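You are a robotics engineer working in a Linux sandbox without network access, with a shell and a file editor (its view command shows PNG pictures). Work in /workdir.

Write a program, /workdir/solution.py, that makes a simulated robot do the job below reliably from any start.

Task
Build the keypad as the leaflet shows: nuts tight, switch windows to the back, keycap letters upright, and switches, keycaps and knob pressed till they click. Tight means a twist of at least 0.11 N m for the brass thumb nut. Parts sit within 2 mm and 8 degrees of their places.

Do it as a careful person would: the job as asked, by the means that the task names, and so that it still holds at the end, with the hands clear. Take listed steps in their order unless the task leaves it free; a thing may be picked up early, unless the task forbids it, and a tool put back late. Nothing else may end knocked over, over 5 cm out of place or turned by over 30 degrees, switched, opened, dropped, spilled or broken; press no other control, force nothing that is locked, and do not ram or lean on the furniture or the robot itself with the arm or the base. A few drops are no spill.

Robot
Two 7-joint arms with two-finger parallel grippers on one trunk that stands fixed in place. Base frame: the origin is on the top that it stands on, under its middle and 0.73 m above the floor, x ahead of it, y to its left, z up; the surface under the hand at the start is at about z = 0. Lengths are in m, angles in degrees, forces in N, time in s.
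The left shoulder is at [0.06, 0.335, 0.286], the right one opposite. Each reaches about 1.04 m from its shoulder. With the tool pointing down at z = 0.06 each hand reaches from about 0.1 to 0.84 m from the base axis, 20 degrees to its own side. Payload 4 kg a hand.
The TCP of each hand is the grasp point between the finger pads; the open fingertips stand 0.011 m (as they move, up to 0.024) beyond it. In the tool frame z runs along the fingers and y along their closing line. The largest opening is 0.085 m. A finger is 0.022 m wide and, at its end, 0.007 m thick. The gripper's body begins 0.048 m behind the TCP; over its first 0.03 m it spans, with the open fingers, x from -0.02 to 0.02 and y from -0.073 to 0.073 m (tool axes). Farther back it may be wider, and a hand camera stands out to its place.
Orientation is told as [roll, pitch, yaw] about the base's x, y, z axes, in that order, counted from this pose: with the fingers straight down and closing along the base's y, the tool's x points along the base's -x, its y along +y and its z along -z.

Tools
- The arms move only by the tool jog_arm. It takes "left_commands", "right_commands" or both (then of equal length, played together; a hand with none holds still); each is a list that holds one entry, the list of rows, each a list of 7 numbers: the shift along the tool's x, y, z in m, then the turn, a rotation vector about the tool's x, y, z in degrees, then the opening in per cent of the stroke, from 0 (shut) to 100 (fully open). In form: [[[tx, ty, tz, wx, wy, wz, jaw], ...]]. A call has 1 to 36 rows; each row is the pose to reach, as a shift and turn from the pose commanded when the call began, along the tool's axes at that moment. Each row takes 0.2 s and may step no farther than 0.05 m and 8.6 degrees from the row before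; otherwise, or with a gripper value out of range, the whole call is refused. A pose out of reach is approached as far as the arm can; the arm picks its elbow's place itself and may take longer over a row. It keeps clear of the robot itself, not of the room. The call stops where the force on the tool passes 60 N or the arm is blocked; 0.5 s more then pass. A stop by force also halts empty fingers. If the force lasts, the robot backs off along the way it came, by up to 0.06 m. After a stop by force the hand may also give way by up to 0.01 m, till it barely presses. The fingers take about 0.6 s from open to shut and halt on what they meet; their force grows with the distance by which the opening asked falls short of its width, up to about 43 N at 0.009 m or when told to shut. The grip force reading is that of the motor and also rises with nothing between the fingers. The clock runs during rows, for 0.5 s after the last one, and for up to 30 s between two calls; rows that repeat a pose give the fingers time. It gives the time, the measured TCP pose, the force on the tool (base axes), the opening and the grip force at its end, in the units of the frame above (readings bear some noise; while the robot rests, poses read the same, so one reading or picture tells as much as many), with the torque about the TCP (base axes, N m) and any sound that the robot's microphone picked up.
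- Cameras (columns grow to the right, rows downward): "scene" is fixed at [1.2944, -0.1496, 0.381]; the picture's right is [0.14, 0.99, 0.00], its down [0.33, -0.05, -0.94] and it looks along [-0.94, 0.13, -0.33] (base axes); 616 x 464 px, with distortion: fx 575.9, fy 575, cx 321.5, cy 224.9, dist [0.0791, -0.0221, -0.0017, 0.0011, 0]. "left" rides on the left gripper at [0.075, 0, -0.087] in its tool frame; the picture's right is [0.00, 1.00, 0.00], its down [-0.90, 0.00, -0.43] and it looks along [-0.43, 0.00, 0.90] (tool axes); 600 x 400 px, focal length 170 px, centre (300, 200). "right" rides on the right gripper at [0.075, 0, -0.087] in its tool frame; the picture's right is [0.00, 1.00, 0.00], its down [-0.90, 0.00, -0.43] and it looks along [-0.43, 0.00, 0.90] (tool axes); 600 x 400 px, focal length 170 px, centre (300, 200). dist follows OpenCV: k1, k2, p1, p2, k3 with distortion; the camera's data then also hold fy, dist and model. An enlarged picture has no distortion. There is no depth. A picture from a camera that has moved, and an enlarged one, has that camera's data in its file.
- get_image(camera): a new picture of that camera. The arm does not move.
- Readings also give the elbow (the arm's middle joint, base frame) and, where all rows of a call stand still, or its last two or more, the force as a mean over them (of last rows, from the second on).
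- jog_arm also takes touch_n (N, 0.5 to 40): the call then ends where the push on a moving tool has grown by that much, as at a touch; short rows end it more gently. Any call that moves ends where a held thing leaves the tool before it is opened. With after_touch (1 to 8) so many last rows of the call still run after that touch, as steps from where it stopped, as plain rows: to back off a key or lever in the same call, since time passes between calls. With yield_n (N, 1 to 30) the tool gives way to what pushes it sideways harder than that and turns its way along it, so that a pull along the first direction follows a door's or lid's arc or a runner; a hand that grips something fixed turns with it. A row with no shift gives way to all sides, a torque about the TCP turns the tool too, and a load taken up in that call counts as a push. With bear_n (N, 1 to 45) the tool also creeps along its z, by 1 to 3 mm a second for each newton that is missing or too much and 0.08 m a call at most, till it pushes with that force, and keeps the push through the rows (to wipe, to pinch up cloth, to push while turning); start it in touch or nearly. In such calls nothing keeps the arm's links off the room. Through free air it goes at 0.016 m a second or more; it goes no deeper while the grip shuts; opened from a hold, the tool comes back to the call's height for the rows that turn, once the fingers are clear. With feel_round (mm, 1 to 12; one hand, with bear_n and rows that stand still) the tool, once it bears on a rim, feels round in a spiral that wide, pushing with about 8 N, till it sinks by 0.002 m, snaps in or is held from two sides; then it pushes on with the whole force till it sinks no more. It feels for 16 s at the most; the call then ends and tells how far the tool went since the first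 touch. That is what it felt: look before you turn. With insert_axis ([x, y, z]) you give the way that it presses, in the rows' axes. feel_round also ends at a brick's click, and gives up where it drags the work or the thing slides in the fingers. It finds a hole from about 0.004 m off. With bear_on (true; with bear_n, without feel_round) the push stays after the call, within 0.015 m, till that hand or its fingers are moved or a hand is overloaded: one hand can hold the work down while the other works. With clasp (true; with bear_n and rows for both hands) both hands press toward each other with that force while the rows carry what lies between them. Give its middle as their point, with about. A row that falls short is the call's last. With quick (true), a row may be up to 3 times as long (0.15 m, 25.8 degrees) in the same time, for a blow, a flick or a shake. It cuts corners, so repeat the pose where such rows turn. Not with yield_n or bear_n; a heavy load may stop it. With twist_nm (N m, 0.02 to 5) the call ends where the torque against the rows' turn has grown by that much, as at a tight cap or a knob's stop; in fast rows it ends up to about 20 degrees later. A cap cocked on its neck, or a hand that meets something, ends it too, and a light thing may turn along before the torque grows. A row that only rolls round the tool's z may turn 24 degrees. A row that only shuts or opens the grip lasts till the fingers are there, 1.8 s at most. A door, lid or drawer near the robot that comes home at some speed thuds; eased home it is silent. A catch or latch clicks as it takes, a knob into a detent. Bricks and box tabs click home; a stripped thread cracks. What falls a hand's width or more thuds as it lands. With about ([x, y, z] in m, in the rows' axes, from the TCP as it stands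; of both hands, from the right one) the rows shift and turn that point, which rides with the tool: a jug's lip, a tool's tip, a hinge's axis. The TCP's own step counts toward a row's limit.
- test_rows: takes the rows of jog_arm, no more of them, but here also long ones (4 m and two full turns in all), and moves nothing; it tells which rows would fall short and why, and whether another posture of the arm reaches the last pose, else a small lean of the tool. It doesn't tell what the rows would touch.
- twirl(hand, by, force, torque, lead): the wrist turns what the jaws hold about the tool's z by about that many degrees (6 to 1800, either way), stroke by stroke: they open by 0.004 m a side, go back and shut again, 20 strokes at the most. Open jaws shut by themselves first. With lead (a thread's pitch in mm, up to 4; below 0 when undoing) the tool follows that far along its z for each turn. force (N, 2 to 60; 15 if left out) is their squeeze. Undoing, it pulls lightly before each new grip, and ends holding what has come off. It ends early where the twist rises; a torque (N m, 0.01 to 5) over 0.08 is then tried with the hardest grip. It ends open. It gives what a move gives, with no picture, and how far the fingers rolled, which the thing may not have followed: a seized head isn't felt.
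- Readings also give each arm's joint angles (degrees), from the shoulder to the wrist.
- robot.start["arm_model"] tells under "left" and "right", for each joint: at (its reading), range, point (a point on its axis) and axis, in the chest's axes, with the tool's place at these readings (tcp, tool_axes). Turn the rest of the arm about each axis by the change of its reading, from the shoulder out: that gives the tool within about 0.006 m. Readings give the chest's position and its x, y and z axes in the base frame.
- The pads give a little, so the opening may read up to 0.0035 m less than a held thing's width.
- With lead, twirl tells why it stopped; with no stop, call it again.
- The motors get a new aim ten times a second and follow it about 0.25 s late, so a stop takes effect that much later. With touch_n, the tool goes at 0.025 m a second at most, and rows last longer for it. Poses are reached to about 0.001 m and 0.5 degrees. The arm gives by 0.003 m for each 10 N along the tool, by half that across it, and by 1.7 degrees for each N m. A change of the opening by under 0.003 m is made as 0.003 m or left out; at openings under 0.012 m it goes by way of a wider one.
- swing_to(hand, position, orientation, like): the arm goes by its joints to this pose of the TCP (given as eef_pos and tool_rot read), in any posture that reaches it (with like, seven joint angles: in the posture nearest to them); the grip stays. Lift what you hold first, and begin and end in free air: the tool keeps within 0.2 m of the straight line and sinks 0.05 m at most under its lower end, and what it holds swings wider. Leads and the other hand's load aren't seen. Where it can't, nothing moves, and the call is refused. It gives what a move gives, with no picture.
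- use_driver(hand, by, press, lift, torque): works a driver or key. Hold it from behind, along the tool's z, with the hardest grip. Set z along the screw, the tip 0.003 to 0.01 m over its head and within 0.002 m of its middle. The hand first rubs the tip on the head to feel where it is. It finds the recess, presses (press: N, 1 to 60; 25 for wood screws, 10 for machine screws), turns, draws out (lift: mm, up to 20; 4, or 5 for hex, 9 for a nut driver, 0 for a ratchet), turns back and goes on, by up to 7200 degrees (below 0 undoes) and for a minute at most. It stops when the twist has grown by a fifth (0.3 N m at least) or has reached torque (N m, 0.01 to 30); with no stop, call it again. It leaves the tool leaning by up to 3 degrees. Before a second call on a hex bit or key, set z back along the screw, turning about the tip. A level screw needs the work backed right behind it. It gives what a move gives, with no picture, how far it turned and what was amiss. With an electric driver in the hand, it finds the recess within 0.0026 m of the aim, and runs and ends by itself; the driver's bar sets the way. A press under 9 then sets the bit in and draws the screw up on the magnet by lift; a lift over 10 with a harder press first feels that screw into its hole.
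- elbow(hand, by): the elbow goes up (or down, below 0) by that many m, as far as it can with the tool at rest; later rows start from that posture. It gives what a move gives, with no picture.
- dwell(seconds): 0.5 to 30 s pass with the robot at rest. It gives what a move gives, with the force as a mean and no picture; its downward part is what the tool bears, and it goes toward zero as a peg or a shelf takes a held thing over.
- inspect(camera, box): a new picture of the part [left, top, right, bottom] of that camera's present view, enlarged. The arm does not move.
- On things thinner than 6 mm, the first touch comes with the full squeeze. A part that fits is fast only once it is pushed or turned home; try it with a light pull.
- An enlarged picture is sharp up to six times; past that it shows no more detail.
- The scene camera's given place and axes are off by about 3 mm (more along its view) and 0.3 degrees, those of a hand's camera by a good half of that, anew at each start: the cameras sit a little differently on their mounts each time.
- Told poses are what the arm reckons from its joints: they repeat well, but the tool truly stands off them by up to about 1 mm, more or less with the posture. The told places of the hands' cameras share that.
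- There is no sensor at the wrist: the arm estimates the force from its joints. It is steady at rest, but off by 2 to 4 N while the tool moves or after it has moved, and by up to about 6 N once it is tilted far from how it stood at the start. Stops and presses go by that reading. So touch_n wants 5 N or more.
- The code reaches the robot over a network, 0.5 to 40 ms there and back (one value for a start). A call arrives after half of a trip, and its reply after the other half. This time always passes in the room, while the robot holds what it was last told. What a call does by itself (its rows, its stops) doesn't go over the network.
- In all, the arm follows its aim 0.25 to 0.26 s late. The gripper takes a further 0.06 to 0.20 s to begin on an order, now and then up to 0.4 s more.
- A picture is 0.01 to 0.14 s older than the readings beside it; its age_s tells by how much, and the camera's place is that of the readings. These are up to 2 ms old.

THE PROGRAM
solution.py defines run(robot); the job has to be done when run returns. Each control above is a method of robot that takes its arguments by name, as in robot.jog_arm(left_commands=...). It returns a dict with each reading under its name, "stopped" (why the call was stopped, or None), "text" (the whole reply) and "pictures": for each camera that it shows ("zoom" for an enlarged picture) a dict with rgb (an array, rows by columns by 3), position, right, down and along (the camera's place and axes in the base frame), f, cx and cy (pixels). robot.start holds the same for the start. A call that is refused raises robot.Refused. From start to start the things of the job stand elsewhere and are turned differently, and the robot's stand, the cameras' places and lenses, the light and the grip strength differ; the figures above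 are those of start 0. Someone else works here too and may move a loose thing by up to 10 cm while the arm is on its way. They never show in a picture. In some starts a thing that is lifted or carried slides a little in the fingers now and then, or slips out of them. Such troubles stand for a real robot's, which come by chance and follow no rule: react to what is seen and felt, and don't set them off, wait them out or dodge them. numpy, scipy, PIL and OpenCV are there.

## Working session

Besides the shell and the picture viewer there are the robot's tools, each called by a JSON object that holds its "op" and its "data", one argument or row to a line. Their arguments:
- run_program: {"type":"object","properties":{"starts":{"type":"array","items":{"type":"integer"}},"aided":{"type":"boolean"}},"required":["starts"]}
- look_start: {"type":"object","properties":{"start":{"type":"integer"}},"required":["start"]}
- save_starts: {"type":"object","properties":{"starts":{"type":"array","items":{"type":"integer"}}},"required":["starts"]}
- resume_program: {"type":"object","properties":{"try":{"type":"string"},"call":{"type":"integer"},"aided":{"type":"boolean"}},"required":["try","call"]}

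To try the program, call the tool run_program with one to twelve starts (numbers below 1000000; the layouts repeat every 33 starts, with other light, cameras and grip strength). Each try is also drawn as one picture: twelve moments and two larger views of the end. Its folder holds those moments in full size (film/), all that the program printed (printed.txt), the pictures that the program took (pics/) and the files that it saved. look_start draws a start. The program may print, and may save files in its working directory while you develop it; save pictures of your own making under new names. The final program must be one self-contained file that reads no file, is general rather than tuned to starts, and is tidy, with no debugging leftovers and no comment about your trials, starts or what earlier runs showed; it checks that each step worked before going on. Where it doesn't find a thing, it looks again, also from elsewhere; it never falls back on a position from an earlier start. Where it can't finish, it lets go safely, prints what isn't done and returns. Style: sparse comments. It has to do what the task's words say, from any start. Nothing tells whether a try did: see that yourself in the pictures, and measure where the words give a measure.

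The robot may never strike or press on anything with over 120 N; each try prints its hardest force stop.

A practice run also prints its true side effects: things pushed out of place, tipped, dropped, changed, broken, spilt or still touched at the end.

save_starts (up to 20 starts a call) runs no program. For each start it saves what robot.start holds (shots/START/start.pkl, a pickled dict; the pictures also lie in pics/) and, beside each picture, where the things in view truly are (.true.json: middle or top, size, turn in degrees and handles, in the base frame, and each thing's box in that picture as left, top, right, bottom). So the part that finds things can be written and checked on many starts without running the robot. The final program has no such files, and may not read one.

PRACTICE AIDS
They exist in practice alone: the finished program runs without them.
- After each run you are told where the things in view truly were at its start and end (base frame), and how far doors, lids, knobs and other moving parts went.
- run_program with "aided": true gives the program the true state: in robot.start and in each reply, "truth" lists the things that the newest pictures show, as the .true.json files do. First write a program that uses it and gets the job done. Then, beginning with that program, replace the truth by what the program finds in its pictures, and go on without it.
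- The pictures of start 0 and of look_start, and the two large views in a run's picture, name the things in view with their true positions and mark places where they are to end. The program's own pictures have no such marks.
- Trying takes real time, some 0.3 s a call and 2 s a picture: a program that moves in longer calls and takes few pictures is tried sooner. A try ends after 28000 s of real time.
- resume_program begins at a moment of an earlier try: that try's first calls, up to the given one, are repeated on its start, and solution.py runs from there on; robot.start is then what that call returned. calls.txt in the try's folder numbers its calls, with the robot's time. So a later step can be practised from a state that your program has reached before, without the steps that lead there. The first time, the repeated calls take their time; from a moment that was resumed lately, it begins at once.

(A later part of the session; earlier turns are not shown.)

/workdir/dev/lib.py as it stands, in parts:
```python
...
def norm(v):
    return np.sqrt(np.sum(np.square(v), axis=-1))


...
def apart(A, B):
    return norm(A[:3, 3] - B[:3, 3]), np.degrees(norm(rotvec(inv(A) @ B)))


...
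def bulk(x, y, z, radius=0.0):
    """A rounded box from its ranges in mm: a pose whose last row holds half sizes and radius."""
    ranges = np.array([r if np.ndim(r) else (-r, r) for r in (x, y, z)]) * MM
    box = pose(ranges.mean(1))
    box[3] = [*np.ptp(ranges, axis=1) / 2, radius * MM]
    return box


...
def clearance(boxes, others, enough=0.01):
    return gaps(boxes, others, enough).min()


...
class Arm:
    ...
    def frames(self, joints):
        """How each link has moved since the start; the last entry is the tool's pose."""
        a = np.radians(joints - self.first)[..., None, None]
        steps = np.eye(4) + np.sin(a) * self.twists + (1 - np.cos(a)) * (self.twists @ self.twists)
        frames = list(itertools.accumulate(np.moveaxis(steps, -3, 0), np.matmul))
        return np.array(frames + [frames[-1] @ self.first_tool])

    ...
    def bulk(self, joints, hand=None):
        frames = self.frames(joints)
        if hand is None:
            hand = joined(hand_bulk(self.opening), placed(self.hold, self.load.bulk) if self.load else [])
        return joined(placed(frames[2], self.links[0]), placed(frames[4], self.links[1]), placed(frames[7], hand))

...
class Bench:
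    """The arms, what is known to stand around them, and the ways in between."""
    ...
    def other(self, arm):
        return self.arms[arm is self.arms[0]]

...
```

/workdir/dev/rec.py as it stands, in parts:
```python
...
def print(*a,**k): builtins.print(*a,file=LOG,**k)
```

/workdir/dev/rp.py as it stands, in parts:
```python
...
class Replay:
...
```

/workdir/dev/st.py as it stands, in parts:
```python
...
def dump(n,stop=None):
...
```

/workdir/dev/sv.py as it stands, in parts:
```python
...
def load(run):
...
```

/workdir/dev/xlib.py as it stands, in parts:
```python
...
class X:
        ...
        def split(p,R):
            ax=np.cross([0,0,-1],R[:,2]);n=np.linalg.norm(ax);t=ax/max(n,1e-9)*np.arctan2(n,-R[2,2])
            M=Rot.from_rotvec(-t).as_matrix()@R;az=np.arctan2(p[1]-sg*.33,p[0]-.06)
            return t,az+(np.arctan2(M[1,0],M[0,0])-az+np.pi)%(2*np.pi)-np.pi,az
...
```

```bash
cd /workdir/dev; cat > sw.py <<'P'
import pickle,glob,numpy as np,collections
np.set_printoptions(precision=0,suppress=True,linewidth=200)
rows=[]
for f in sorted(glob.glob('/workdir/runs/*/rec.pkl')):
    try: start,log,*_=pickle.load(open(f,'rb'))
    except Exception as e: continue
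    last=start
    for i,(n,k,r) in enumerate(log,1):
        if n=='swing_to' and 'like' in k and i>1:
            h=k['hand'];o='left' if h=='right' else 'right'
            rows.append(dict(f=f[14:-8],i=i,h=h,q0=np.array(last[h+'_joint angles']),oq=np.array(last[o+'_joint angles']),k=k,like=np.array(k['like']),ref=r if isinstance(r,str) else None,
              **({} if isinstance(r,str) else dict(q1=np.array(r[h+'_joint angles']),dt=r['clock']-last['clock'],stopped=r['stopped'],text=[l for l in r['text'].split('\n') if not l.startswith(('left','right','chest','clock'))]))))
        if not isinstance(r,str) and 'left_joint angles' in r: last=r
pickle.dump(rows,open('swings.pkl','wb'))
print(len(rows),collections.Counter(r['ref'] and r['ref'][:150] for r in rows))
print(collections.Counter(str(r.get('stopped'))[:60] for r in rows))
ok=[r for r in rows if not r['ref']]
d=np.array([np.abs(r['q1']-r['like']).max() for r in ok]);print(np.histogram(d,[0,1,2,5,10,20,50,100,999]))
for r in ok:
    if np.abs(r['q1']-r['like']).max()>10 and r['f']>'028': print(r['f'],r['i'],r['h'],r['q0'],r['like'],r['q1'],'%.1f'%r['dt'],str(r['stopped'])[:30])
P
python3 sw.py
```

```text
13177 Counter({None: 13143, 'it found no way there; nothing moved': 34})
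Counter({'None': 13105, 'stopped (left hand): the held thing left the tool; the comma': 36, 'stopped (right hand): the held thing left the tool; the comm': 31, 'stopped (right hand): the arm was blocked (upper arm on some': 2, 'stopped (right hand): the force on the tool passed its limit': 2, 'stopped (left hand): the arm was blocked (upper arm on somet': 1})
(array([6028, 3940, 2477,  525,  121,   30,   17,    5]), array([  0,   1,   2,   5,  10,  20,  50, 100, 999]))
028_start1 54 left [ 1.  8.  1. 98.  0. 74.  1.] [ 34.   0.   0.  95.   0.  85. 146.] [ 17.   0. -16.  95.   0.  85. 146.] 8.0 None
028_start13 5 left [  -2.    8.   28.   89.   -4.   84. -150.] [ 34.   0.   0.  95.   0.  85. 146.] [ 21.   0. -13.  95.   0.  85. 146.] 15.6 None
028_start28 141 left [ 76.   7.  -6. 132.   1.  41. -82.] [ 12.   0.   0.  85.   0.  60. -82.] [ 27.  -0.  15.  85.   0.  60. -82.] 4.2 None
029_start0 5 right [-41.  31. -80.  81.  30.  93. 144.] [ 34.   0.   0.  95.   0.  85. 146.] [ 23.   0. -11.  95.   0.  85. 146.] 4.2 None
029_start0 145 left [33. -0.  8. 85.  0. 60. 56.] [12.  0.  0. 85.  0. 60. 56.] [26. -0. 14. 85. -0. 60. 56.] 2.1 None
029_start0 398 left [ 34.  33.  -2. 112.   2.  35.  83.] [ 42.  43.   0.  83.  -2.  57. -25.] [ 41.  42.  -0.  87.  -2.  54. -11.] 5.3 stopped (left hand): the held 
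029_start1 3 right [-14.  16. -47.  84.  11.  86. 146.] [ 34.   0.   0.  95.   0.  85. 146.] [ 23.   0. -11.  95.   0.  85. 146.] 2.8 None
029_start12 121 right [ 28.   0.   3.  85.  -0.  60. -90.] [-25.   0.   0.  85.   0.  60. -90.] [  2.  -1.  26.  86.   0.  60. -90.] 3.3 None
029_start28 147 left [ 75.   7.  -6. 132.   2.  41. -83.] [ 12.   0.   0.  85.   0.  60. -83.] [ 23.  -0.  11.  85.  -0.  60. -83.] 4.1 None
029_start28 347 right [25.  8.  0. 98.  0. 74.  4.] [ 34.   0.   0.  95.   0.  85. 146.] [ 22.   0. -12.  95.   0.  85. 146.] 8.1 None
029_start30 336 left [ 75.   8.  -5. 130.   1.  42. -81.] [ 12.   0.   0.  85.   0.  60. -81.] [ 29.  -0.  17.  86.   0.  60. -81.] 4.2 None
029_start31 5 right [-26.  17. -62.  86.  15.  86. 144.] [ 34.   0.   0.  95.   0.  85. 146.] [ 24.   0. -11.  95.   0.  85. 146.] 3.4 None
030_start36 217 left [ 23.  11.  -6. 111.  28.  40.  68.] [-25.   0.   0.  85.   0.  60.  68.] [-14.  -0.  11.  85.  -0.  60.  68.] 3.1 None
030_start41 5 left [-34.  20. -58.  82.  17.  87. 157.] [ 34.   0.   0.  95.   0.  85. 146.] [ 24.   0. -10.  95.   0.  85. 146.] 3.7 None
030_start41 567 left [25.  8. -0. 98.  0. 74. 90.] [ 0.  0.  0. 85.  0. 60. 90.] [11. -0. 11. 85. -0. 60. 90.] 2.8 None
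030_start42 5 right [-31.  22. -58.  80.  18.  88. 155.] [ 34.   0.   0.  95.   0.  85. 146.] [ 24.   0. -11.  95.   0.  85. 146.] 3.6 None
030_start42 312 left [ 16.  10.   0. 114.   0.  57. -46.] [ 34.   0.   0.  95.   0.  85. 146.] [ 22.   0. -12.  95.   0.  85. 146.] 11.0 None
030_start42 314 right [-23.   8.   2.  98.  -0.  74. -18.] [ 34.   0.   0.  95.   0.  85. 146.] [ 21.   0. -13.  95.   0.  85. 146.] 9.1 None
030_start46 182 left [  4.  29.  -2. 118.   2.  34.  74.] [ 51.  24.  -0. 128.  -0.  28.  73.] [ 14.  28.  -1. 120.   1.  33.  74.] 1.6 stopped (left hand): the held 
030_start46 581 left [ 25.  43. -31.  99.  29.  46. 129.] [ 58.  22.  -1. 126.   6.  33.  63.] [ 40.  31. -17. 116.  18.  35.  95.] 3.2 stopped (left hand): the held 
030_start46 665 left [78. 47. -1. 81.  1. 52. 35.] [ 63.  23.  -1. 124.   5.  34.  60.] [75. 44. -2. 87.  2. 50. 38.] 1.7 stopped (left hand): the held 
030_start50 70 right [ 76.  76.  -0.  15.  -9.  89. -85.] [ 59.  55. -18.  60.  14.  66.  31.] [ 73.  76.   1.  13.  -6.  94. -51.] 4.1 stopped (right hand): the held
030_start50 236 right [-28.  12.  -1. 109.   0.  59.  27.] [ 34.   0.   0.  95.   0.  85. 146.] [ 21.   0. -14.  95.   0.  85. 146.] 6.8 None
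030_start50 677 left [ 42.  45.  -1.  86.   0.  50. 127.] [ 41.  26.   0. 118.  -1.  38. -11.] [42. 40.  0. 93. -0. 47. 95.] 3.6 stopped (left hand): the held 
030_start62 202 left [  1.   8.   2.  98.  -0.  74. -90.] [ 34.   0.   0.  95.   0.  85. 146.] [ 21.   0. -13.  95.   0.  85. 146.] 12.7 None
030_start62 556 left [ 26.  34.  -3. 107.   3.  39.  89.] [ 29.  55.  -0.  58.  -0.  67. -11.] [28. 38. -1. 97.  1. 44. 70.] 2.8 stopped (left hand): the held 
030_start62 568 left [ 12.  39.   3. 107. -42.  41. -60.] [-23.  73. -41.  87. -12.  70. 131.] [-32.  64. -46. 114. -16.  30. 122.] 10.6 stopped (left hand): the held 
030_start62 745 right [ 36.  29.  -0. 122.   1.  30.  14.] [ 36.  57.  -0.  53.   3.  69. 125.] [ 36.  51.  -1.  67.   3.  60. 101.] 4.9 stopped (right hand): the held
030_start62 845 left [-25.   8.   1.  98.  -0.  74. -89.] [ 34.   0.   0.  95.   0.  85. 146.] [ 13.   0. -21.  95.   0.  85. 146.] 12.7 None
030_start62 1138 right [ 18.   4.   3.  93.  -0.  76. 105.] [ 0.  0.  0. 85.  0. 60. 90.] [10. -0. 10. 85.  0. 60. 90.] 1.8 None
030_start62 1313 right [ 26.   8.   2.  98.  -0.  74. -18.] [ 34.   0.   0.  95.   0.  85. 146.] [ 22.   0. -12.  95.   0.  85. 146.] 9.1 None
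030_start62 1385 right [ 6. -0.  5. 85.  0. 60. -9.] [ 34.   0.   0.  95.   0.  85. 146.] [ 22.   0. -12.  95.   0.  85. 146.] 8.7 None
030_start62 1419 right [ 64.  27.  69.  76. -26.  93.   2.] [ 0.  0.  0. 85.  0. 60.  2.] [10. -0. 10. 85.  0. 60.  2.] 4.4 None
030_start62 1454 right [ 5. -0.  5. 85. -0. 60. 90.] [ 34.   0.   0.  95.   0.  85. 146.] [ 21.   0. -13.  95.   0.  85. 146.] 3.8 None
030_start62 1587 right [ 6. -0.  6. 85.  0. 60. 50.] [ 34.   0.   0.  95.   0.  85. 146.] [ 22.   0. -12.  94.   0.  85. 146.] 5.7 None
031_start49 5 left [-34.  20. -73.  87.  19.  87. 141.] [ 34.   0.   0.  95.   0.  85. 146.] [ 23.   0. -11.  95.   0.  85. 146.] 3.9 None
031_start49 156 right [ 26.  71.   1.  31.  20.  54. -44.] [ 60.  40.   0. 110.  -2.  -1.   1.] [ 60.  40.  -0. 110.   9.  -0. -10.] 4.4 None
031_start49 497 right [ 74.  33.  -0. 110.   0.  37. -83.] [31. 51. -0. 67. -1. 60. 19.] [ 48.  44.   0.  85.  -0.  51. -23.] 3.8 stopped (right hand): the held
031_start49 593 right [ 52.  47. -10.  82. -59.  -3. -19.] [ 32.  60.   0.  67. -36.  78. -46.] [ 48.  53.   2.  70. -47.  38. -38.] 2.9 stopped (right hand): the held
031_start49 803 right [ 15.   8.   3.  98.  -0.  74. -90.] [ 34.   0.   0.  95.   0.  85. 146.] [ 19.   0. -15.  95.   0.  85. 146.] 12.6 None
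031_start89 5 right [-33.  21. -73.  87.  20.  87. 140.] [ 34.   0.   0.  95.   0.  85. 146.] [ 23.   0. -11.  95.   0.  85. 146.] 3.9 None
031_start89 68 right [  5.  -0.   5.  85.   0.  60. -58.] [ 34.   0.   0.  95.   0.  85. 146.] [ 21.   0. -13.  95.   0.  85. 146.] 11.7 None
031_start89 70 left [ 5. -0.  5. 85.  0. 60.  1.] [ 34.   0.   0.  95.   0.  85. 146.] [ 21.   0. -13.  94.   0.  85. 146.] 8.0 None
031_start90 826 right [ 13.   8.   2.  98.  -0.  74. -45.] [ 34.   0.   0.  95.   0.  85. 146.] [ 20.   0. -14.  95.   0.  85. 146.] 10.3 None
031_start95 239 left [  36.   50.    1.   71.    0.   59. -116.] [ 13.  32.  -0. 115.   0.  32. -54.] [ 21.  38.   1. 102.  -1.  40. -72.] 3.6 stopped (left hand): the held 
031_start95 756 right [ 2.  0.  2. 85. -0. 60. 37.] [ 34.   0.   0.  95.   0.  85. 146.] [ 19.   0. -15.  95.   0.  85. 146.] 6.2 None
031_start95 1013 right [ 37.  29.  -0. 122.   0.  30.  14.] [ 34.  55.  -0.  57.   1.  67. 125.] [ 36.  35.  -1. 106.   1.  39.  41.] 2.7 stopped (right hand): the held
032_start101 558 left [ 37.  53.  -2.  65.   1.  62. 122.] [ 20.  31.  -0. 110.  -0.  39. -48.] [34. 49.  0. 75.  0. 57. 86.] 3.5 stopped (left hand): the held 
032_start106 144 left [29. -0.  4. 85.  0. 60. 56.] [ 0.  0.  0. 85.  0. 60. 56.] [16. -0. 16. 85.  0. 60. 56.] 2.5 None
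032_start110 110 left [ 44.  12.  -3. 124.   1.  43.  72.] [12.  0.  0. 85.  0. 60. 72.] [23. -0. 11. 85.  0. 60. 72.] 2.7 None
032_start111 226 right [ 27.   0.   2.  85.  -0.  60. -80.] [  0.   0.   0.  85.   0.  60. -80.] [ 14.  -0.  14.  86.  -0.  60. -79.] 2.5 None
032_start113 203 left [29. -0.  4. 85.  0. 60. 26.] [ 0.  0.  0. 85.  0. 60. 26.] [16. -0. 16. 85. -0. 60. 26.] 2.4 None
032_start114 503 right [ -76.   22.   -0.  138.    0.   40. -105.] [ 79.   2.   0. 127.   0.  71. -79.] [ 63.   2. -16. 127.   0.  71. -79.] 7.4 None
032_start114 515 right [ 10. -20.  -1. 100.  -1.  50. -78.] [ 82.   1.   0. 128.   0.  72. -22.] [ 69.   1. -12. 127.   0.  72. -22.] 4.5 None
032_start114 518 right [ 69.   1. -12. 127.   0.  72. -22.] [ 82.   0.   0. 128.   0.  72.  38.] [ 67.   1. -14. 127.   0.  72.  38.] 4.9 None
032_start114 521 right [ 67.   1. -14. 127.   0.  72.  38.] [ 81.   0.   0. 128.   0.  72.  99.] [ 65.   1. -16. 127.   0.  72.  99.] 4.9 None
032_start114 524 right [ 65.   1. -16. 127.   0.  72.  99.] [ 81.   1.   0. 128.   0.  72. 129.] [ 65.   1. -17. 127.   0.  72. 128.] 3.4 None
032_start114 557 right [ -76.   42.   31.  122.  -10.   77. -122.] [  82.    3.    0.  132.    0.   65. -112.] [  72.    3.  -10.  132.    1.   65. -112.] 7.6 None
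032_start114 560 right [  72.    3.  -10.  132.    1.   65. -112.] [ 81.   0.   0. 127.   0.  72. -51.] [ 69.   1. -12. 127.   0.  72. -51.] 4.0 None
032_start114 590 right [-33.   8.  -1. 111.   0.  81.  78.] [ 34.   0.   0.  95.   0.  85. 146.] [ 16.   0. -18.  94.   0.  85. 146.] 4.2 None
032_start117 5 left [ -4.   8. -24.  90.   3.  84. 159.] [ 34.   0.   0.  95.   0.  85. 146.] [ 20.   0. -14.  95.   0.  85. 146.] 2.3 None
032_start117 621 left [52. 41.  0. 95.  0. 44. 69.] [  35.   33.    0.  105.   -2.   42. -102.] [ 44.  37.   1. 100.  -1.  43. -18.] 5.3 stopped (left hand): the held 
032_start117 683 left [ 39.  47.  -1.  80.   1.  53. -92.] [ 35.  33.   0. 105.  -1.  42.  77.] [37. 39. -0. 94.  0. 46.  8.] 5.7 stopped (left hand): the held 
032_start119 188 right [34. 56. -1. 60.  1. 64. 80.] [ 72.  36.   0. 100.  -2.  45. 110.] [44. 51. -2. 71.  1. 59. 87.] 1.6 stopped (right hand): the held
032_start119 829 right [  26.   42.    2.   91.   -2.   48. -104.] [ 65.  37.  -0.  98.   0.  45. 107.] [50. 38. -2. 96.  2. 46. 32.] 7.4 stopped (right hand): the held
032_start119 923 left [23.  8. -2. 98.  0. 74. 48.] [ 34.   0.   0.  95.   0.  85. 146.] [ 22.   0. -12.  95.   0.  85. 146.] 5.7 None
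032_start122 5 right [-41.  32. -83.  81.  32.  94. 142.] [ 34.   0.   0.  95.   0.  85. 146.] [ 23.   0. -11.  95.   0.  85. 146.] 4.4 None
032_start122 77 right [ 11.  73.   0.  23.  -0.  84. -33.] [ 16.  31.   0. 119.  -1.  30.  45.] [14. 56.  2. 63. -2. 61. -0.] 5.8 stopped (right hand): the held
033_start102 148 right [62. 58. -1. 54.  1. 68. 44.] [  69.   31.   -0.  113.    0.   36. -109.] [ 68.  38.   0.  98.  -0.  44. -70.] 6.3 stopped (right hand): the held
033_start116 761 left [102.  12.  -1. 141.   8.  47.  70.] [ 21.   2.  -4. 116.   2.  56.  58.] [ 31.   2.   7. 116.   1.  56.  59.] 4.2 None
033_start121 111 left [ 19.  70.   1.  33.  11.  61. -36.] [  41.   53.   -1.   71.   23.   62. -113.] [ 26.  64.   2.  47.  16.  57. -60.] 2.3 stopped (left hand): the held 
033_start121 414 right [ 45.  53.   2.  66.  -2.  61. -98.] [66. 48. -0. 74. -0. 58. 78.] [ 50.  52.   1.  68.  -1.  60. -60.] 3.7 stopped (right hand): the held
033_start121 687 right [23. 67. -0. 36.  0. 77. -8.] [  64.   45.    0.   79.   -1.   56. -101.] [ 37.  60.   0.  50.  -1.  70. -38.] 2.8 stopped (right hand): the held
033_start124 5 left [ -26.   14.   15.   81.   -4.   86. -139.] [ 34.   0.   0.  95.   0.  85. 146.] [ 18.   0. -16.  95.  -0.  85. 146.] 15.0 None
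034_start136 519 left [ 36. -13.   6. 112. -66.  -7.  28.] [-25.   0.   0.  85.   0.  60.  31.] [-13.  -0.  12.  86.  -0.  60.  31.] 4.1 None
034_start136 904 right [ 15.  10.  -1.  78.   2.  60. 109.] [-25.   0.   0.  85.   0.  60.  90.] [-14.  -0.  11.  85.  -0.  60.  90.] 2.4 None
034_start136 1077 left [  82.   48.    2.   77.   -1.   54. -121.] [ 27.  27.  -0. 116.   1.  36. 145.] [ 64.  42.   0.  90.   0.  48. -40.] 6.1 stopped (left hand): the held 
034_start140 696 left [25.  8. -0. 98.  0. 74. 90.] [ 0.  0.  0. 85.  0. 60. 90.] [11. -0. 11. 85. -0. 60. 90.] 2.2 None
034_start141 798 right [ 62.  44.  -2.  88.   2.  49. 107.] [ 31.  24.  -1. 123.   3.  33.  78.] [ 46.  34.  -3. 105.   3.  41.  92.] 1.8 stopped (right hand): the held
034_start158 779 left [ 67.  50.  -1.  71.   1.  59. -17.] [  77.   38.   33.  102.  -28.   47. -147.] [ 72.  44.  17.  86. -14.  53. -79.] 4.3 stopped (left hand): the held 
034_start162 487 right [ 29.   0.   4.  85.  -0.  60. -70.] [ 12.   0.   0.  85.   0.  60. -70.] [ 22.  -0.  10.  85.  -0.  60. -70.] 1.9 None
035_start0 902 right [ 38.  68.  -2.  34.   2.  78. 111.] [ 39.  37.   0.  96.  -1.  48. -54.] [ 39.  41.   0.  88.  -1.  52. -34.] 7.6 stopped (right hand): the held
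035_start12 944 right [ 66.  48. -29.  87.  27.  52.  62.] [ 54.  38.   0.  94.  -1.  49. -51.] [ 61.  44. -16.  90.  14.  51.  14.] 4.0 stopped (right hand): the held
035_start12 1086 right [ 75.  20.   1. 128.  -0.  32. -74.] [ 25.   0.   0.  85.   0.  60. -74.] [ 35.  -0.  10.  85.  -0.  60. -74.] 3.3 None
035_start14 532 left [ 13.   8.   2.  98.  -0.  74. -90.] [ 34.   0.   0.  95.   0.  85. 146.] [ 18.   0. -16.  95.   0.  85. 146.] 12.6 None
035_start18 528 right [ 15.  -0.   3.  85.   0.  60. -90.] [ 34.   0.   0.  95.   0.  85. 146.] [ 24.   0. -10.  95.   0.  85. 146.] 12.5 None
035_start19 3 right [-11.  17. -47.  82.  12.  86. 144.] [ 34.   0.   0.  95.   0.  85. 146.] [ 24.   0. -10.  94.   0.  85. 146.] 2.7 None
035_start28 306 left [  1.   8.   1.  98.  -0.  74. -70.] [ 34.   0.   0.  95.   0.  85. 146.] [ 21.   0. -13.  95.   0.  85. 146.] 11.6 None
035_start31 912 left [16. -0.  4. 85. -0. 60. 90.] [-25.   0.   0.  85.   0.  60.  90.] [-3. -0. 22. 85.  0. 60. 90.] 3.0 None
035_start31 983 left [27.  8.  3. 98. -0. 74. 28.] [ 0.  0.  0. 85.  0. 60. 28.] [14. -0. 14. 85.  0. 60. 28.] 2.3 None
035_start7 3 left [ -6.  13. -36.  84.   8.  85. 150.] [ 34.   0.   0.  95.   0.  85. 146.] [ 24.   0. -11.  95.   0.  85. 146.] 2.4 None
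035_start7 84 left [74. 39. -0. 98.  0. 43. 37.] [45. 45. -0. 81.  0. 54. 40.] [66. 41.  1. 93. -0. 46. 38.] 1.5 stopped (left hand): the held 
035_start7 526 left [ 17.  64.  -2.  45.  10.  52. -24.] [  57.   37.   -3.  108.   35.   40. -117.] [  52.   42.    0.   97.   31.   40. -100.] 4.4 stopped (left hand): the held 
037_start204 149 right [18. 20. -2. 89.  8. 53. 97.] [-25.   0.   0.  85.   0.  60.  90.] [-14.  -0.  11.  85.  -0.  60.  90.] 2.7 None
037_start204 151 left [ 32.  29.  -1.  59.   1.  93. -82.] [ 66.  66.  -0.  39.   0.  75. -66.] [ 55.  53.  -0.  44.  -0.  83. -72.] 1.9 stopped (left hand): the held 
037_start204 439 right [-26.   8.  -2.  98.   0.  74.  90.] [ 34.   0.   0.  95.   0.  85. 146.] [ 17.   0. -17.  95.   0.  85. 146.] 3.6 None
037_start204 926 right [ 66.  47. -34.  91.  40.  43. 140.] [ 64.  37.  -1.  97.  12.  41. 120.] [ 66.  45. -27.  92.  35.  42. 136.] 1.6 stopped (right hand): the held
037_start205 5 right [-29.  23. -57.  79.  19.  88. 154.] [ 34.   0.   0.  95.   0.  85. 146.] [ 24.   0. -10.  95.   0.  85. 146.] 3.4 None
037_start205 157 left [30. -0.  5. 85.  0. 60. 57.] [12.  0.  0. 85.  0. 60. 57.] [22. -0. 11. 85. -0. 60. 57.] 1.5 None
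037_start209 110 left [ 44.  12.  -3. 124.   1.  43.  72.] [12.  0.  0. 85.  0. 60. 72.] [23. -0. 11. 85. -0. 60. 72.] 2.5 None
037_start212 645 left [22. 66.  1. 40. -2. 55.  2.] [ 50.  36.  -0. 109.   1.  16.  -1.] [43. 43. -1. 94.  1. 25. -1.] 3.5 stopped (left hand): the held 
037_start212 667 left [ 59.  52.  -5.  84. -50.  -1. -14.] [ 71.  64. -22. 102. -92. -85.  16.] [ 70.  62. -14.  92. -86. -62.  17.] 4.6 stopped (left hand): the held 
037_start213 389 right [ -20.   24.    2.  129.   -3.   27. -122.] [ 41.  23.  -0. 128.   1.  30. -48.] [  4.  24.   1. 128.  -0.  28. -94.] 2.7 stopped (right hand): the held
037_start214 5 left [-14.  11. -41.  87.   7.  84. 153.] [ 34.   0.   0.  95.   0.  85. 146.] [ 22.   0. -12.  95.   0.  85. 146.] 2.8 None
037_start215 167 left [  6.  27.  -2. 121.   2.  31.  88.] [ 43.  29.  -0. 118.  -0.  34. -22.] [ 25.  28.  -1. 119.   1.  33.  32.] 3.7 stopped (left hand): the held 
037_start215 297 left [ 15.  -0.   3.  85.  -0.  60. -25.] [ 39.   0.   1. 119.   0.  37.  52.] [ 27.   1. -11. 119.   0.  37.  52.] 4.7 None
037_start215 620 left [ 54.  35.  -1. 106.   0.  39. -25.] [ 41.  28.   0. 117.  -1.  35.  75.] [ 46.  31.  -1. 112.   1.  37.  29.] 3.7 stopped (left hand): the held 
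037_start215 807 right [ 49.  58.  -2.  57.   2.  65. 113.] [55. 39. -0. 92.  0. 50. 11.] [53. 45. -1. 80.  1. 55. 47.] 4.1 stopped (right hand): the held
037_start215 838 right [26.  8.  0. 98.  0. 74. 47.] [ 0.  0.  0. 85.  0. 60. 47.] [12. -0. 11. 85.  0. 60. 47.] 2.1 None
041_start218 5 left [ -6.   7. -25.  90.   3.  84. 161.] [ 34.   0.   0.  95.   0.  85. 146.] [ 22.   0. -12.  95.   0.  85. 146.] 2.4 None
041_start219 5 right [ -15.   25.   30.   67.  -12.   91. -138.] [ 34.   0.   0.  95.   0.  85. 146.] [ 22.   0. -11.  95.  -0.  85. 146.] 15.0 None
041_start219 687 right [  78.   18.   -0.  134.    0.   28. -108.] [ 12.   0.   0.  85.   0.  60. -90.] [ 24.  -0.  12.  85.  -0.  60. -90.] 3.8 None
041_start220 78 right [ 32.  57.  -0.  58.   0.  65. -31.] [66. 46. -0. 84. -0. 50. -6.] [ 36.  56.  -1.  62.   1.  62. -29.] 1.1 stopped (right hand): the held
041_start220 492 right [ 20.  52.   1.  68.  -1.  60. -27.] [ 68.  45.  -0.  80.   0.  54. -15.] [ 34.  50.  -0.  71.  -0.  58. -24.] 1.8 stopped (right hand): the held
041_start220 1033 left [19. 68. -2. 34.  2. 78. 99.] [ 23.  19.   0. 134.  -2.  28. -29.] [21. 38.  0. 95. -1. 47. 22.] 4.6 stopped (left hand): the held 
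041_start220 1203 left [25.  8.  0. 98. -0. 74. 90.] [ 0.  0.  0. 85.  0. 60. 90.] [11. -0. 11. 85. -0. 60. 90.] 2.0 None
041_start220 1204 right [ 32.  31.  -1. 115.   2.  33. 116.] [ 54.  56. -24.  62.  19.  68. 127.] [ 43.  44. -15.  87.  13.  52. 121.] 2.1 stopped (right hand): the held
041_start221 96 right [ 56.  13.  -2. 126.   1.  41.   1.] [12.  0.  0. 85.  0. 60.  1.] [22. -0. 10. 85.  0. 60.  1.] 3.0 None
041_start223 187 left [ 27.   8.  -4.  98.   0.  74. 111.] [ 48.  51.  -0.  69.  -0.  60. 111.] [ 35.  24.  -3.  87.   2.  70. 110.] 1.7 stopped (left hand): the held 
041_start223 375 right [-25.   8.   0.  98.  -0.  74.  30.] [ 34.   0.   0.  95.   0.  85. 146.] [ 15.   0. -19.  95.   0.  85. 146.] 6.6 None
041_start225 568 left [29. -0.  4. 85. -0. 60. 41.] [ 0.  0.  0. 85.  0. 60. 41.] [16. -0. 16. 85. -0. 60. 42.] 3.1 None
041_start238 144 left [30. -0.  5. 85.  0. 60. 56.] [ 0.  0.  0. 85.  0. 60. 56.] [17. -0. 17. 85. -0. 60. 57.] 2.1 None
041_start238 541 right [45. 50. -2. 75.  2. 56. 49.] [ 30.  40.  -0.  90.  -0.  50. -27.] [39. 45. -0. 81.  0. 53. 16.] 2.7 stopped (right hand): the held
047_start239 480 right [41. 54. -1. 64.  1. 62.  7.] [ 56.  52.  -0.  65.  -0.  63. -96.] [ 51.  53.   0.  65.  -1.  62. -57.] 4.0 stopped (right hand): the held
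047_start240 676 right [ 36.   2.  -6. 121.  40.  -3.   8.] [ 22.  49.   0. 122.  94. -54. -10.] [ 30.   3. -10. 121.  49.  -7.  -0.] 1.1 stopped (right hand): the forc
047_start240 677 right [ 30.   3. -10. 121.  49.  -7.  -0.] [ 22.  49.   0. 122.  94. -54. -10.] [ 31.   1.  -4. 121.  44.  -8.   6.] 0.7 stopped (right hand): the forc
047_start243 237 right [19. 17. -3. 99. 10. 40. 58.] [-25.   0.   0.  85.   0.  60.  57.] [-14.  -0.  11.  85.   0.  60.  57.] 2.8 None
047_start244 246 right [ 6. -0.  5. 86.  0. 60. 14.] [ 34.   0.   0.  95.   0.  85. 146.] [ 22.   0. -12.  95.   0.  85. 146.] 7.4 None
047_start245 84 left [ 79.  31.   2. 116.  -2.  33. -80.] [35. 44. -0. 84.  0. 53. 51.] [ 64.  36.   1. 105.  -0.  40. -37.] 3.8 stopped (left hand): the held 
047_start245 634 left [ 50.  43.   0.  87.  -0.  50. -10.] [ 39.  37.  -0.  97.   0.  46. 141.] [47. 42.  1. 90. -1. 48. 35.] 3.8 stopped (left hand): the held 
047_start245 716 right [ 29.  55. -13.  69. -10.  82.  65.] [ 20.  68. -21.  60. -24.  80. 127.] [ 21.  62. -20.  68. -20.  74. 116.] 3.1 stopped (right hand): the held
047_start267 265 left [-18.  17.   0. 136.  -0.  26.  48.] [ 34.   0.   0.  95.   0.  85. 146.] [ 24.   0. -10.  95.   0.  85. 146.] 5.6 None
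049_start248 695 left [ 74.  -0.   4. 139.   2.  41.  28.] [12.  0.  0. 85.  0. 60. 28.] [41. -1. 29. 86.  0. 60. 28.] 3.5 None
049_start250 714 left [65. 41. -2. 93.  2. 46. 70.] [  36.   45.    0.   81.   -2.   54. -117.] [ 51.  43.  -0.  87.  -1.  50. -24.] 5.7 stopped (left hand): the held 
049_start252 638 right [  79.   18.    2.  134.   -1.   28. -106.] [ 12.   0.   0.  85.   0.  60. -90.] [ 22.  -0.  10.  85.   0.  60. -90.] 3.9 None
049_start254 96 right [ 56.  13.  -2. 126.   1.  41.   1.] [12.  0.  0. 85.  0. 60.  1.] [24. -0. 12. 85. -0. 60.  1.] 2.8 None
049_start255 192 left [ 71.  34.  -0. 111.   0.  36. 117.] [ 39.  31.   0. 111.  -2.  39. 124.] [ 53.  32.   0. 111.  -1.  37. 121.] 1.7 stopped (left hand): the held 
049_start255 288 right [ 11.   8.  -1.  98.  -0.  74. -24.] [ 34.   0.   0.  95.   0.  85. 146.] [ 19.   0. -16.  94.   0.  85. 146.] 9.3 None
049_start255 587 left [79. 41. -3. 94.  3. 45. 53.] [  29.   25.    0.  120.   -2.   34. -101.] [ 57.  34.  -1. 106.  -0.  40. -15.] 4.6 stopped (left hand): the held 
049_start256 5 left [ -19.   17.   24.   78.   -7.   87. -138.] [ 34.   0.   0.  95.   0.  85. 146.] [ 23.   0. -10.  95.   0.  85. 146.] 15.0 None
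049_start256 76 left [ 1.  8.  1. 98.  0. 74.  1.] [ 34.   0.   0.  95.   0.  85. 146.] [ 17.   0. -17.  94.   0.  85. 146.] 8.0 None
049_start256 675 right [ 26.   8.   1.  98.  -0.  74. -52.] [  0.   0.   0.  85.   0.  60. -52.] [ 12.  -0.  12.  85.  -0.  60. -52.] 2.3 None
049_start273 151 left [  17.   25.    3.  125.   -2.   29. -103.] [ 39.  21.   2.  89.  -1.  70. -52.] [ 24.  24.   2. 113.  -1.  43. -87.] 1.9 stopped (left hand): the held 
```

```bash
cd /workdir/dev; cat > sw2.py <<'P'
import pickle,numpy as np
from lib import *
from rp import Replay
np.set_printoptions(precision=0,suppress=True,linewidth=200)
rows=[r for r in pickle.load(open('swings.pkl','rb')) if r['f']>'028']
B=Bench(Replay('49_250'))
def geo(r):
    a=B.arms[r['h']=='right'];o=B.other(a)
    path=np.linspace(r['q0'],r['like'],40);F=a.frames(path)[7];tcp=F[:,:3,3]
    dev=norm(tcp-np.linspace(tcp[0],tcp[-1],40)).max();sink=tcp[[0,-1],2].min()-tcp[:,2].min()
    L=norm(np.diff(tcp,axis=0)).sum();R=sum(apart(F[i],F[i+1])[1] for i in range(39))
    lean=np.degrees(np.arccos(-F[:,2,2].clip(-1,1)))
    return dev*1e3,sink*1e3,L*1e3,R,lean.max()-lean[[0,-1]].max(),np.abs(r['q0']-r['like']).max()
ok=[r for r in rows if not r['ref'] and not r['stopped']][::3]
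G=np.array([geo(r) for r in ok]);dt=np.array([r['dt'] for r in ok]);dq=np.array([np.abs(r['q0']-r['q1']).max() for r in ok])
pred=np.maximum(dq/20,G[:,2]/200)
res=dt-pred
print(np.histogram(res,[-9,-1,0,.5,1,1.5,2,3,5,99]))
for k in np.argsort(-res)[:15]: r=ok[k];print(r['f'],r['i'],r['h'][0],r['q0'],r['q1'],'%.1f %.1f'%(r['dt'],res[k]),G[k])
print('pct',np.percentile(G,[50,99,99.9,100],axis=0))
print()
for r in rows:
    if r['ref']:
        a=B.arms[r['h']=='right'];o=B.other(a);path=np.linspace(r['q0'],r['like'],40)
        print(r['f'],r['i'],r['h'][0],r['q0'],r['like'],np.array(geo(r)),'gap %.0f %.0f'%(1e3*clearance(a.bulk(path),o.bulk(r['oq']),.2),1e3*clearance(a.bulk(path),B.fixtures['robot'],.2)))
P
python3 sw2.py
```

```text
(array([   0,  132,  620, 2595,  499,   93,   77,   71,   48]), array([-9., -1.,  0.,  0.,  1.,  2.,  2.,  3.,  5., 99.]))
034_start158 78 r [ 59.  30.  -3. 122.   3.  29.  82.] [ 50.  35.  -2. 110.   2.  35.  67.] 31.7 31.0 [ 3.  0. 91. 26.  0. 13.]
033_start102 415 l [ 35.  46. -31. 107.  14.  40. 110.] [ 25.  22. -24. 105.  11.  49. 104.] 31.8 30.6 [ 14.   0. 224.  29.   0.  24.]
031_start89 124 l [  0. -20.   0. 100.   0.  50.   1.] [  0. -20.   0. 100.   0.  50.   1.] 30.5 30.5 [0. 0. 1. 0. 0. 0.]
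034_start137 78 l [73. 42. -1. 92.  1. 46. 90.] [ 46.  38.  -0. 102.   1.  40.  14.] 33.4 29.6 [ 15.   0. 235. 104.   0.  77.]
034_start136 77 l [ 64.  31.  -2. 119.   2.  30.  48.] [ 30.  30.   2. 120.  -2.  29.  52.] 26.4 24.7 [ 18.   0. 234.  35.   0.  35.]
030_start41 64 l [14. 58.  0. 57. -0. 65. 23.] [ 24.  29.  -2. 122.   3.  29.  92.] 16.8 13.3 [ 27.   1. 305.  84.   0.  72.]
034_start142 78 r [ 76.  44.  -0.  90.  -9.  53. -44.] [ 10.  32.   0. 107.  -7.  49. -24.] 16.5 13.2 [ 80.   0. 523.  46.   0.  67.]
035_start31 59 r [ 64.  27.  69.  77. -25.  92.   2.] [ 1.  8.  1. 98.  0. 74.  1.] 13.1 9.7 [ 30.   1. 192.  13.   5.  69.]
030_start42 49 l [ 63.  27.  68.  76. -25.  93.   1.] [ 8. -0.  8. 85.  0. 60.  1.] 12.7 9.7 [ 47.   2. 248.  38.   0.  68.]
032_start114 59 r [ 64.  27.  69.  76. -25.  93.   2.] [ 6. -0.  6. 85.  0. 60.  1.] 12.3 9.2 [ 48.   2. 248.  37.   0.  69.]
030_start43 65 r [ 81.  40.   1.  97.  -1.  42. -54.] [ 14.  27.   1. 116.  -1.  36. -33.] 12.0 8.6 [ 79.   0. 520.  46.   0.  68.]
032_start118 59 l [ 64.  27.  69.  77. -25.  92.   2.] [ 1.  8.  1. 98. -0. 74.  2.] 12.0 8.6 [ 30.   1. 191.  13.   5.  69.]
032_start101 59 r [ 64.  27.  69.  77. -25.  92.   2.] [ 21.  46.   0.  65.  -0.  69. -50.] 12.0 8.6 [ 15.   0. 257.  35.   8.  69.]
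047_start246 59 r [ 64.  27.  69.  77. -26.  93.   2.] [ 9. -0.  9. 85. -0. 60.  2.] 11.5 8.5 [ 48.   3. 248.  37.   0.  69.]
030_start37 49 l [ 64.  27.  68.  77. -25.  92.   1.] [ 66.  20.  -0. 114.   0.  47.  54.] 11.9 8.5 [ 47.   0. 385. 120.   4.  68.]
pct [[ 22.   0. 242.  43.   0.  42.]
 [146.  12. 753. 211.   9. 189.]
 [169.  29. 850. 360.  13. 291.]
 [170.  34. 911. 360.  24. 297.]]

030_start37 373 l [  6.  23. -43.  98.  27.  44.  44.] [ 12.  12.   1. 119. 102. -65. -54.] [168.   0. 398.  96.   1. 109.] gap 200 42
030_start46 433 l [ 11.  43. -54. 115.  53.  27.  35.] [  6.  56.  -0. 126.  83. -64.   3.] [ 61.  24. 171.  60.   0.  90.] gap 200 42
030_start50 477 r [  60.   40.  -30.  117. -112.  -55.   32.] [ 60.  40. -15. 105. -56.  -3.  16.] [ 56.   1. 271.  56.   0.  56.] gap 162 35
030_start50 481 r [ 52.  43. -29. 104. -80. -12.  44.] [61. 39. -0. 92. -0. 48. -0.] [ 99.   3. 262.  63.   3.  79.] gap 162 42
030_start62 398 r [ 75.  64. -21.  96. -97. -85.  20.] [ 65.  49.   1.  88. -65.   3. -13.] [ 66.  23. 268.  71.   0.  88.] gap 150 42
030_start62 404 r [ 44.  56. -37.  87. -84. -22.  26.] [ 42.  55.   0.  68. -21.  74. -43.] [133.   2. 338.  78.   9.  96.] gap 181 42
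031_start33 86 l [ 40.  41. -39.  95. -98. -36.   8.] [ 44.  37.  -0.  99.  -0.  44. -29.] [160.   0. 406.  92.  10.  98.] gap 200 42
031_start65 594 l [ 43.  25. -22.  93.  30.  21.  66.] [ 34.  54.  -1. 121.  55. -56.  -5.] [ 65.   0. 297.  80.   0.  77.] gap 113 42
031_start65 857 l [  56.   56.  -51.   85. -133.  -62.  -10.] [ 34.  42. -49. 107. -49. -13.  55.] [ 97.   0. 284. 143.   0.  85.] gap 95 36
031_start95 834 r [ 45.  54. -16.  90. -82. -45.   4.] [ 33.  58.   0.  74. -38.  74. -44.] [144.  20. 392.  99.   0. 119.] gap 200 42
031_start95 843 r [ 20.  53. -39.  73. -99.   1.  27.] [ 33.  58.   0.  74. -38.  74. -44.] [105.   0. 449.  84.   2.  73.] gap 200 42
031_start95 964 r [ 57.  42.   2. 121. -83. -37.  25.] [ 50.  44.   6.  91. -49.  29. -14.] [ 61.  13. 278.  57.   0.  66.] gap 200 42
032_start106 276 r [ 69.  54.   0. 116. -77. -57.  11.] [ 60.  39.  15. 100. -44.  24. -19.] [ 63.  19. 201.  60.   0.  80.] gap 123 42
032_start106 282 r [  24.   48.  -44.   98. -123.  -28.   75.] [ 32.  54.   0.  75. -21.  76. -32.] [208.   0. 472. 103.  23. 107.] gap 59 42
032_start106 329 r [ 22.  20. -10. 100. -52. -17.  15.] [-25. -20.   0. 100.   0.  50.  16.] [ 94.   0. 588.  58.   1.  67.] gap 200 42
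033_start81 607 r [-100.   38.   -0.  130.  -11.   51.   -4.] [ 0.  8.  0. 98.  0. 74. 26.] [130.   0. 520. 143.   0. 100.] gap 200 42
033_start98 771 l [ 38.  26. -31. 104.  33.  61. 104.] [  3.  14. -10. 135.  83. -20.  34.] [ 96.   5. 248.  78.   0.  81.] gap 200 42
033_start98 777 l [-31.  23. -53. 134.  50.  -4.  69.] [-15.  54.   1. 126. 107. -61.  -1.] [ 70.   0. 202.  73.   0.  70.] gap 200 42
033_start98 882 l [  57.   56.  -50.   85. -133.  -62.  -10.] [ 34.  42. -49. 108. -49. -13.  55.] [ 97.   0. 283. 143.   0.  85.] gap 61 36
034_start135 722 r [ 16.  10.  -2. 131.  67. -21.  -3.] [35. 19. -1. 73. 24. 54.  2.] [ 96.   0. 296.  50.   3.  74.] gap 192 42
034_start136 501 l [ 58.  32.   2. 124. -34.  41. -32.] [ 65.  37.  -7. 112. -96. -21.  16.] [ 79.   6. 325.  61.   0.  62.] gap 122 35
034_start136 506 l [ 94.  40.  36. 113. -54.   6. -34.] [  68.   65.  -22.   96. -107.  -91.   14.] [112.   5. 293.  74.   0.  96.] gap 95 -31
034_start136 607 l [ 40.  39.   1.  98.  -6.  45. -65.] [ 62.  45. -16.  96. -81. -59.  -6.] [164.   0. 417.  90.   0. 104.] gap 136 42
034_start136 839 l [ 64.  37. -10. 108. -34. -18.  43.] [  68.   65.  -22.   96. -107.  -90.   15.] [105.   0. 385. 106.   0.  73.] gap 133 42
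034_start141 862 r [ 50.  52.  -9.  70. -12.  38.  26.] [ 71.  48. -17.  88. -78. -48.  17.] [125.   0. 278.  85.   1.  86.] gap 72 42
034_start145 472 l [ 34.  41.   1.  95. -18.  50. -57.] [ 21.   1.   0. 136.  32.  -4. -30.] [ 64.   0. 281.  84.   0.  54.] gap 89 42
034_start158 130 r [  59.   53.  -54.   86. -134.  -64.  -10.] [ 31.  39. -42.  96. -52.  -8.  54.] [103.   0. 405. 135.   0.  83.] gap 92 21
035_start0 86 l [  64.   53.  -53.   94. -129.  -64.   19.] [ 54.  45. -27.  96. -65. -10.  -5.] [ 71.   2. 314.  57.   0.  65.] gap 104 6
035_start0 91 l [ 48.  49. -38.  96. -72. -17.   7.] [ 44.  37.  -0.  98.   0.  44. -29.] [ 94.   4. 391.  61.   1.  72.] gap 149 42
035_start12 894 l [ 15.  42.  -3. 125.  87. -40. -19.] [ 28.   7.  -1. 116.  41.  26. -14.] [ 83.   0. 359.  65.   0.  66.] gap 200 42
037_start213 425 r [ 61.  32.  -7. 123.  58.  32.  50.] [  78.   75.   20.   54.   34.   87. -129.] [ 60.   0. 202. 215.   0. 180.] gap 117 40
047_start240 672 r [ 56.  33.  -2. 118.   7.  49.   7.] [ 39.   1.  -1. 120.  51.  -3.  -2.] [ 78.   0. 460.  80.   0.  51.] gap 60 42
049_start273 708 l [73. 43. -1. 90.  8. 56. 30.] [ 24.   9.  -0. 140.  78. -34.   8.] [160.   0. 415.  67.   0.  90.] gap 97 42
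```

{"op": "resume_program", "data": {
  "try": "053_start257",
  "call": 685
}}

```text
start 257: the simulator could not run this start; take another
```

```bash
cd /workdir; cat > solution.py <<'P'
def run(robot):
    print([l for l in robot.start['text'].split('\n') if not l.startswith(('left_','chest'))], robot.start['left_joint angles'])
P
ls runs | tail -4; ls runs/055_start257 runs/056_start257
```

```text
053_start266
054_start257
055_start257
056_start257
runs/055_start257:
printed.txt
solution.py

runs/056_start257:
printed.txt
solution.py
```

{"op": "resume_program", "data": {
  "try": "053_start257",
  "call": 683
}}

```text
start 257: the program ran to its end; ended at 1081 s after 0 calls; force stops 0; side effects: kp switch d is still touched; picture: runs/057_start257/film.png
truly, at the start (base frame, m): keypad base middle [0.231, -0.013, 0.016], turned -34.0 degrees; keypad circuit board middle [0.142, 0.175, 0.01], turned 25.0 degrees; switch plate middle [0.351, 0.192, 0.019], turned -102.0 degrees; brass thumb nut middle [0.219, 0.356, 0.006], turned -1.0 degrees; brass thumb nut middle [0.458, 0.221, 0.006], turned -180.0 degrees; yellow key switch middle [0.369, 0.073, 0.009], turned 96.0 degrees; red key switch middle [0.42, -0.319, 0.009], turned 77.0 degrees; green key switch middle [0.4, -0.007, 0.009], turned -19.0 degrees; blue key switch middle [0.268, -0.115, 0.008], turned -174.0 degrees; purple key switch middle [0.267, -0.442, 0.009], turned 103.0 degrees; red keycap middle [0.428, -0.24, 0.005], turned 111.0 degrees; green keycap middle [0.361, -0.404, 0.005], turned -98.0 degrees; blue keycap middle [0.207, -0.192, 0.005], turned 10.0 degrees; purple keycap middle [0.283, -0.217, 0.019], turned 129.0 degrees; volume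 knob middle [0.188, 0.312, 0.008], turned 169.0 degrees; keypad leaflet middle [0.582, -0.071, 0.133], turned -86.0 degrees
truly, at the end (base frame, m): keypad base middle [0.234, -0.013, 0.016], turned -38.0 degrees; keypad circuit board middle [0.234, -0.013, 0.024], turned -38.0 degrees; switch plate middle [0.234, -0.013, 0.018], turned -38.0 degrees; brass thumb nut middle [0.3, -0.055, 0.027], turned -50.0 degrees; brass thumb nut middle [0.178, 0.042, 0.027], turned 115.0 degrees; yellow key switch middle [0.23, -0.022, 0.022], turned -39.0 degrees; red key switch middle [0.42, -0.319, 0.009], turned 77.0 degrees; green key switch middle [0.215, -0.01, 0.022], turned -38.0 degrees; blue key switch middle [0.394, 0.063, 0.053], turned 179.0 degrees; purple key switch middle [0.267, -0.442, 0.009], turned 103.0 degrees; yellow keycap middle [0.124, -0.155, 0.005], turned -102.0 degrees; red keycap middle [0.428, -0.24, 0.005], turned 111.0 degrees; green keycap middle [0.361, -0.404, 0.005], turned -98.0 degrees; blue keycap middle [0.207, -0.192, 0.005], turned 10.0 degrees; purple keycap middle [0.283, -0.217, 0.019], turned 129.0 degrees; volume knob middle [0.188, 0.312, 0.008], turned 169.0 degrees
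['6.00 times; it has an f, cx and cy of its own'] [-0.6, -20.0, -0.4, 99.9, 0.0, 50.1, 90.1]
```

{"op": "resume_program", "data": {
  "try": "053_start257",
  "call": 601
}}

```text
start 257: the program ran to its end; ended at 934 s after 0 calls; force stops 0; side effects: kp switch d is still touched; picture: runs/058_start257/film.png
truly, at the start (base frame, m): keypad base middle [0.231, -0.013, 0.016], turned -34.0 degrees; keypad circuit board middle [0.142, 0.175, 0.01], turned 25.0 degrees; switch plate middle [0.351, 0.192, 0.019], turned -102.0 degrees; brass thumb nut middle [0.219, 0.356, 0.006], turned -1.0 degrees; brass thumb nut middle [0.458, 0.221, 0.006], turned -180.0 degrees; yellow key switch middle [0.369, 0.073, 0.009], turned 96.0 degrees; red key switch middle [0.42, -0.319, 0.009], turned 77.0 degrees; green key switch middle [0.4, -0.007, 0.009], turned -19.0 degrees; blue key switch middle [0.268, -0.115, 0.008], turned -174.0 degrees; purple key switch middle [0.267, -0.442, 0.009], turned 103.0 degrees; red keycap middle [0.428, -0.24, 0.005], turned 111.0 degrees; green keycap middle [0.361, -0.404, 0.005], turned -98.0 degrees; blue keycap middle [0.207, -0.192, 0.005], turned 10.0 degrees; purple keycap middle [0.283, -0.217, 0.019], turned 129.0 degrees; volume knob middle [0.188, 0.312, 0.008], turned 169.0 degrees; keypad leaflet middle [0.582, -0.071, 0.133], turned -86.0 degrees
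truly, at the end (base frame, m): keypad base middle [0.234, -0.013, 0.016], turned -38.0 degrees; keypad circuit board middle [0.234, -0.013, 0.024], turned -38.0 degrees; switch plate middle [0.234, -0.013, 0.018], turned -38.0 degrees; brass thumb nut middle [0.3, -0.055, 0.027], turned -50.0 degrees; brass thumb nut middle [0.178, 0.042, 0.027], turned 115.0 degrees; yellow key switch middle [0.23, -0.022, 0.022], turned -39.0 degrees; red key switch middle [0.42, -0.319, 0.009], turned 77.0 degrees; green key switch middle [0.215, -0.01, 0.022], turned -38.0 degrees; blue key switch middle [0.395, -0.001, 0.055], turned 180.0 degrees; purple key switch middle [0.267, -0.442, 0.009], turned 103.0 degrees; red keycap middle [0.428, -0.24, 0.005], turned 111.0 degrees; green keycap middle [0.361, -0.404, 0.005], turned -98.0 degrees; blue keycap middle [0.207, -0.192, 0.005], turned 10.0 degrees; purple keycap middle [0.283, -0.217, 0.019], turned 129.0 degrees; volume knob middle [0.188, 0.312, 0.008], turned 169.0 degrees; keypad leaflet middle [0.582, -0.071, 0.133], turned -86.0 degrees
['clock: 933.6', 'right_eef_pos: [0.3951, -0.0201, 0.0648]', 'right_tool_rot: [0.2, 65.8, -89.8]', 'right_contact_force: [-0.9, -0.5, 0.4]', 'right_ft_torque: [0.0, 0.14, -0.23]', 'right_gripper_width: 0.0157', 'right_grasp_force: 38.0', 'right_joint angles: [2.7, 58.7, -2.4, 125.5, 83.9, -64.2, 4.9]', 'right_elbow: [0.4191, -0.3182, 0.5051]'] [12.1, 28.1, 0.3, 44.9, -0.2, 102.2, 3.1]
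```

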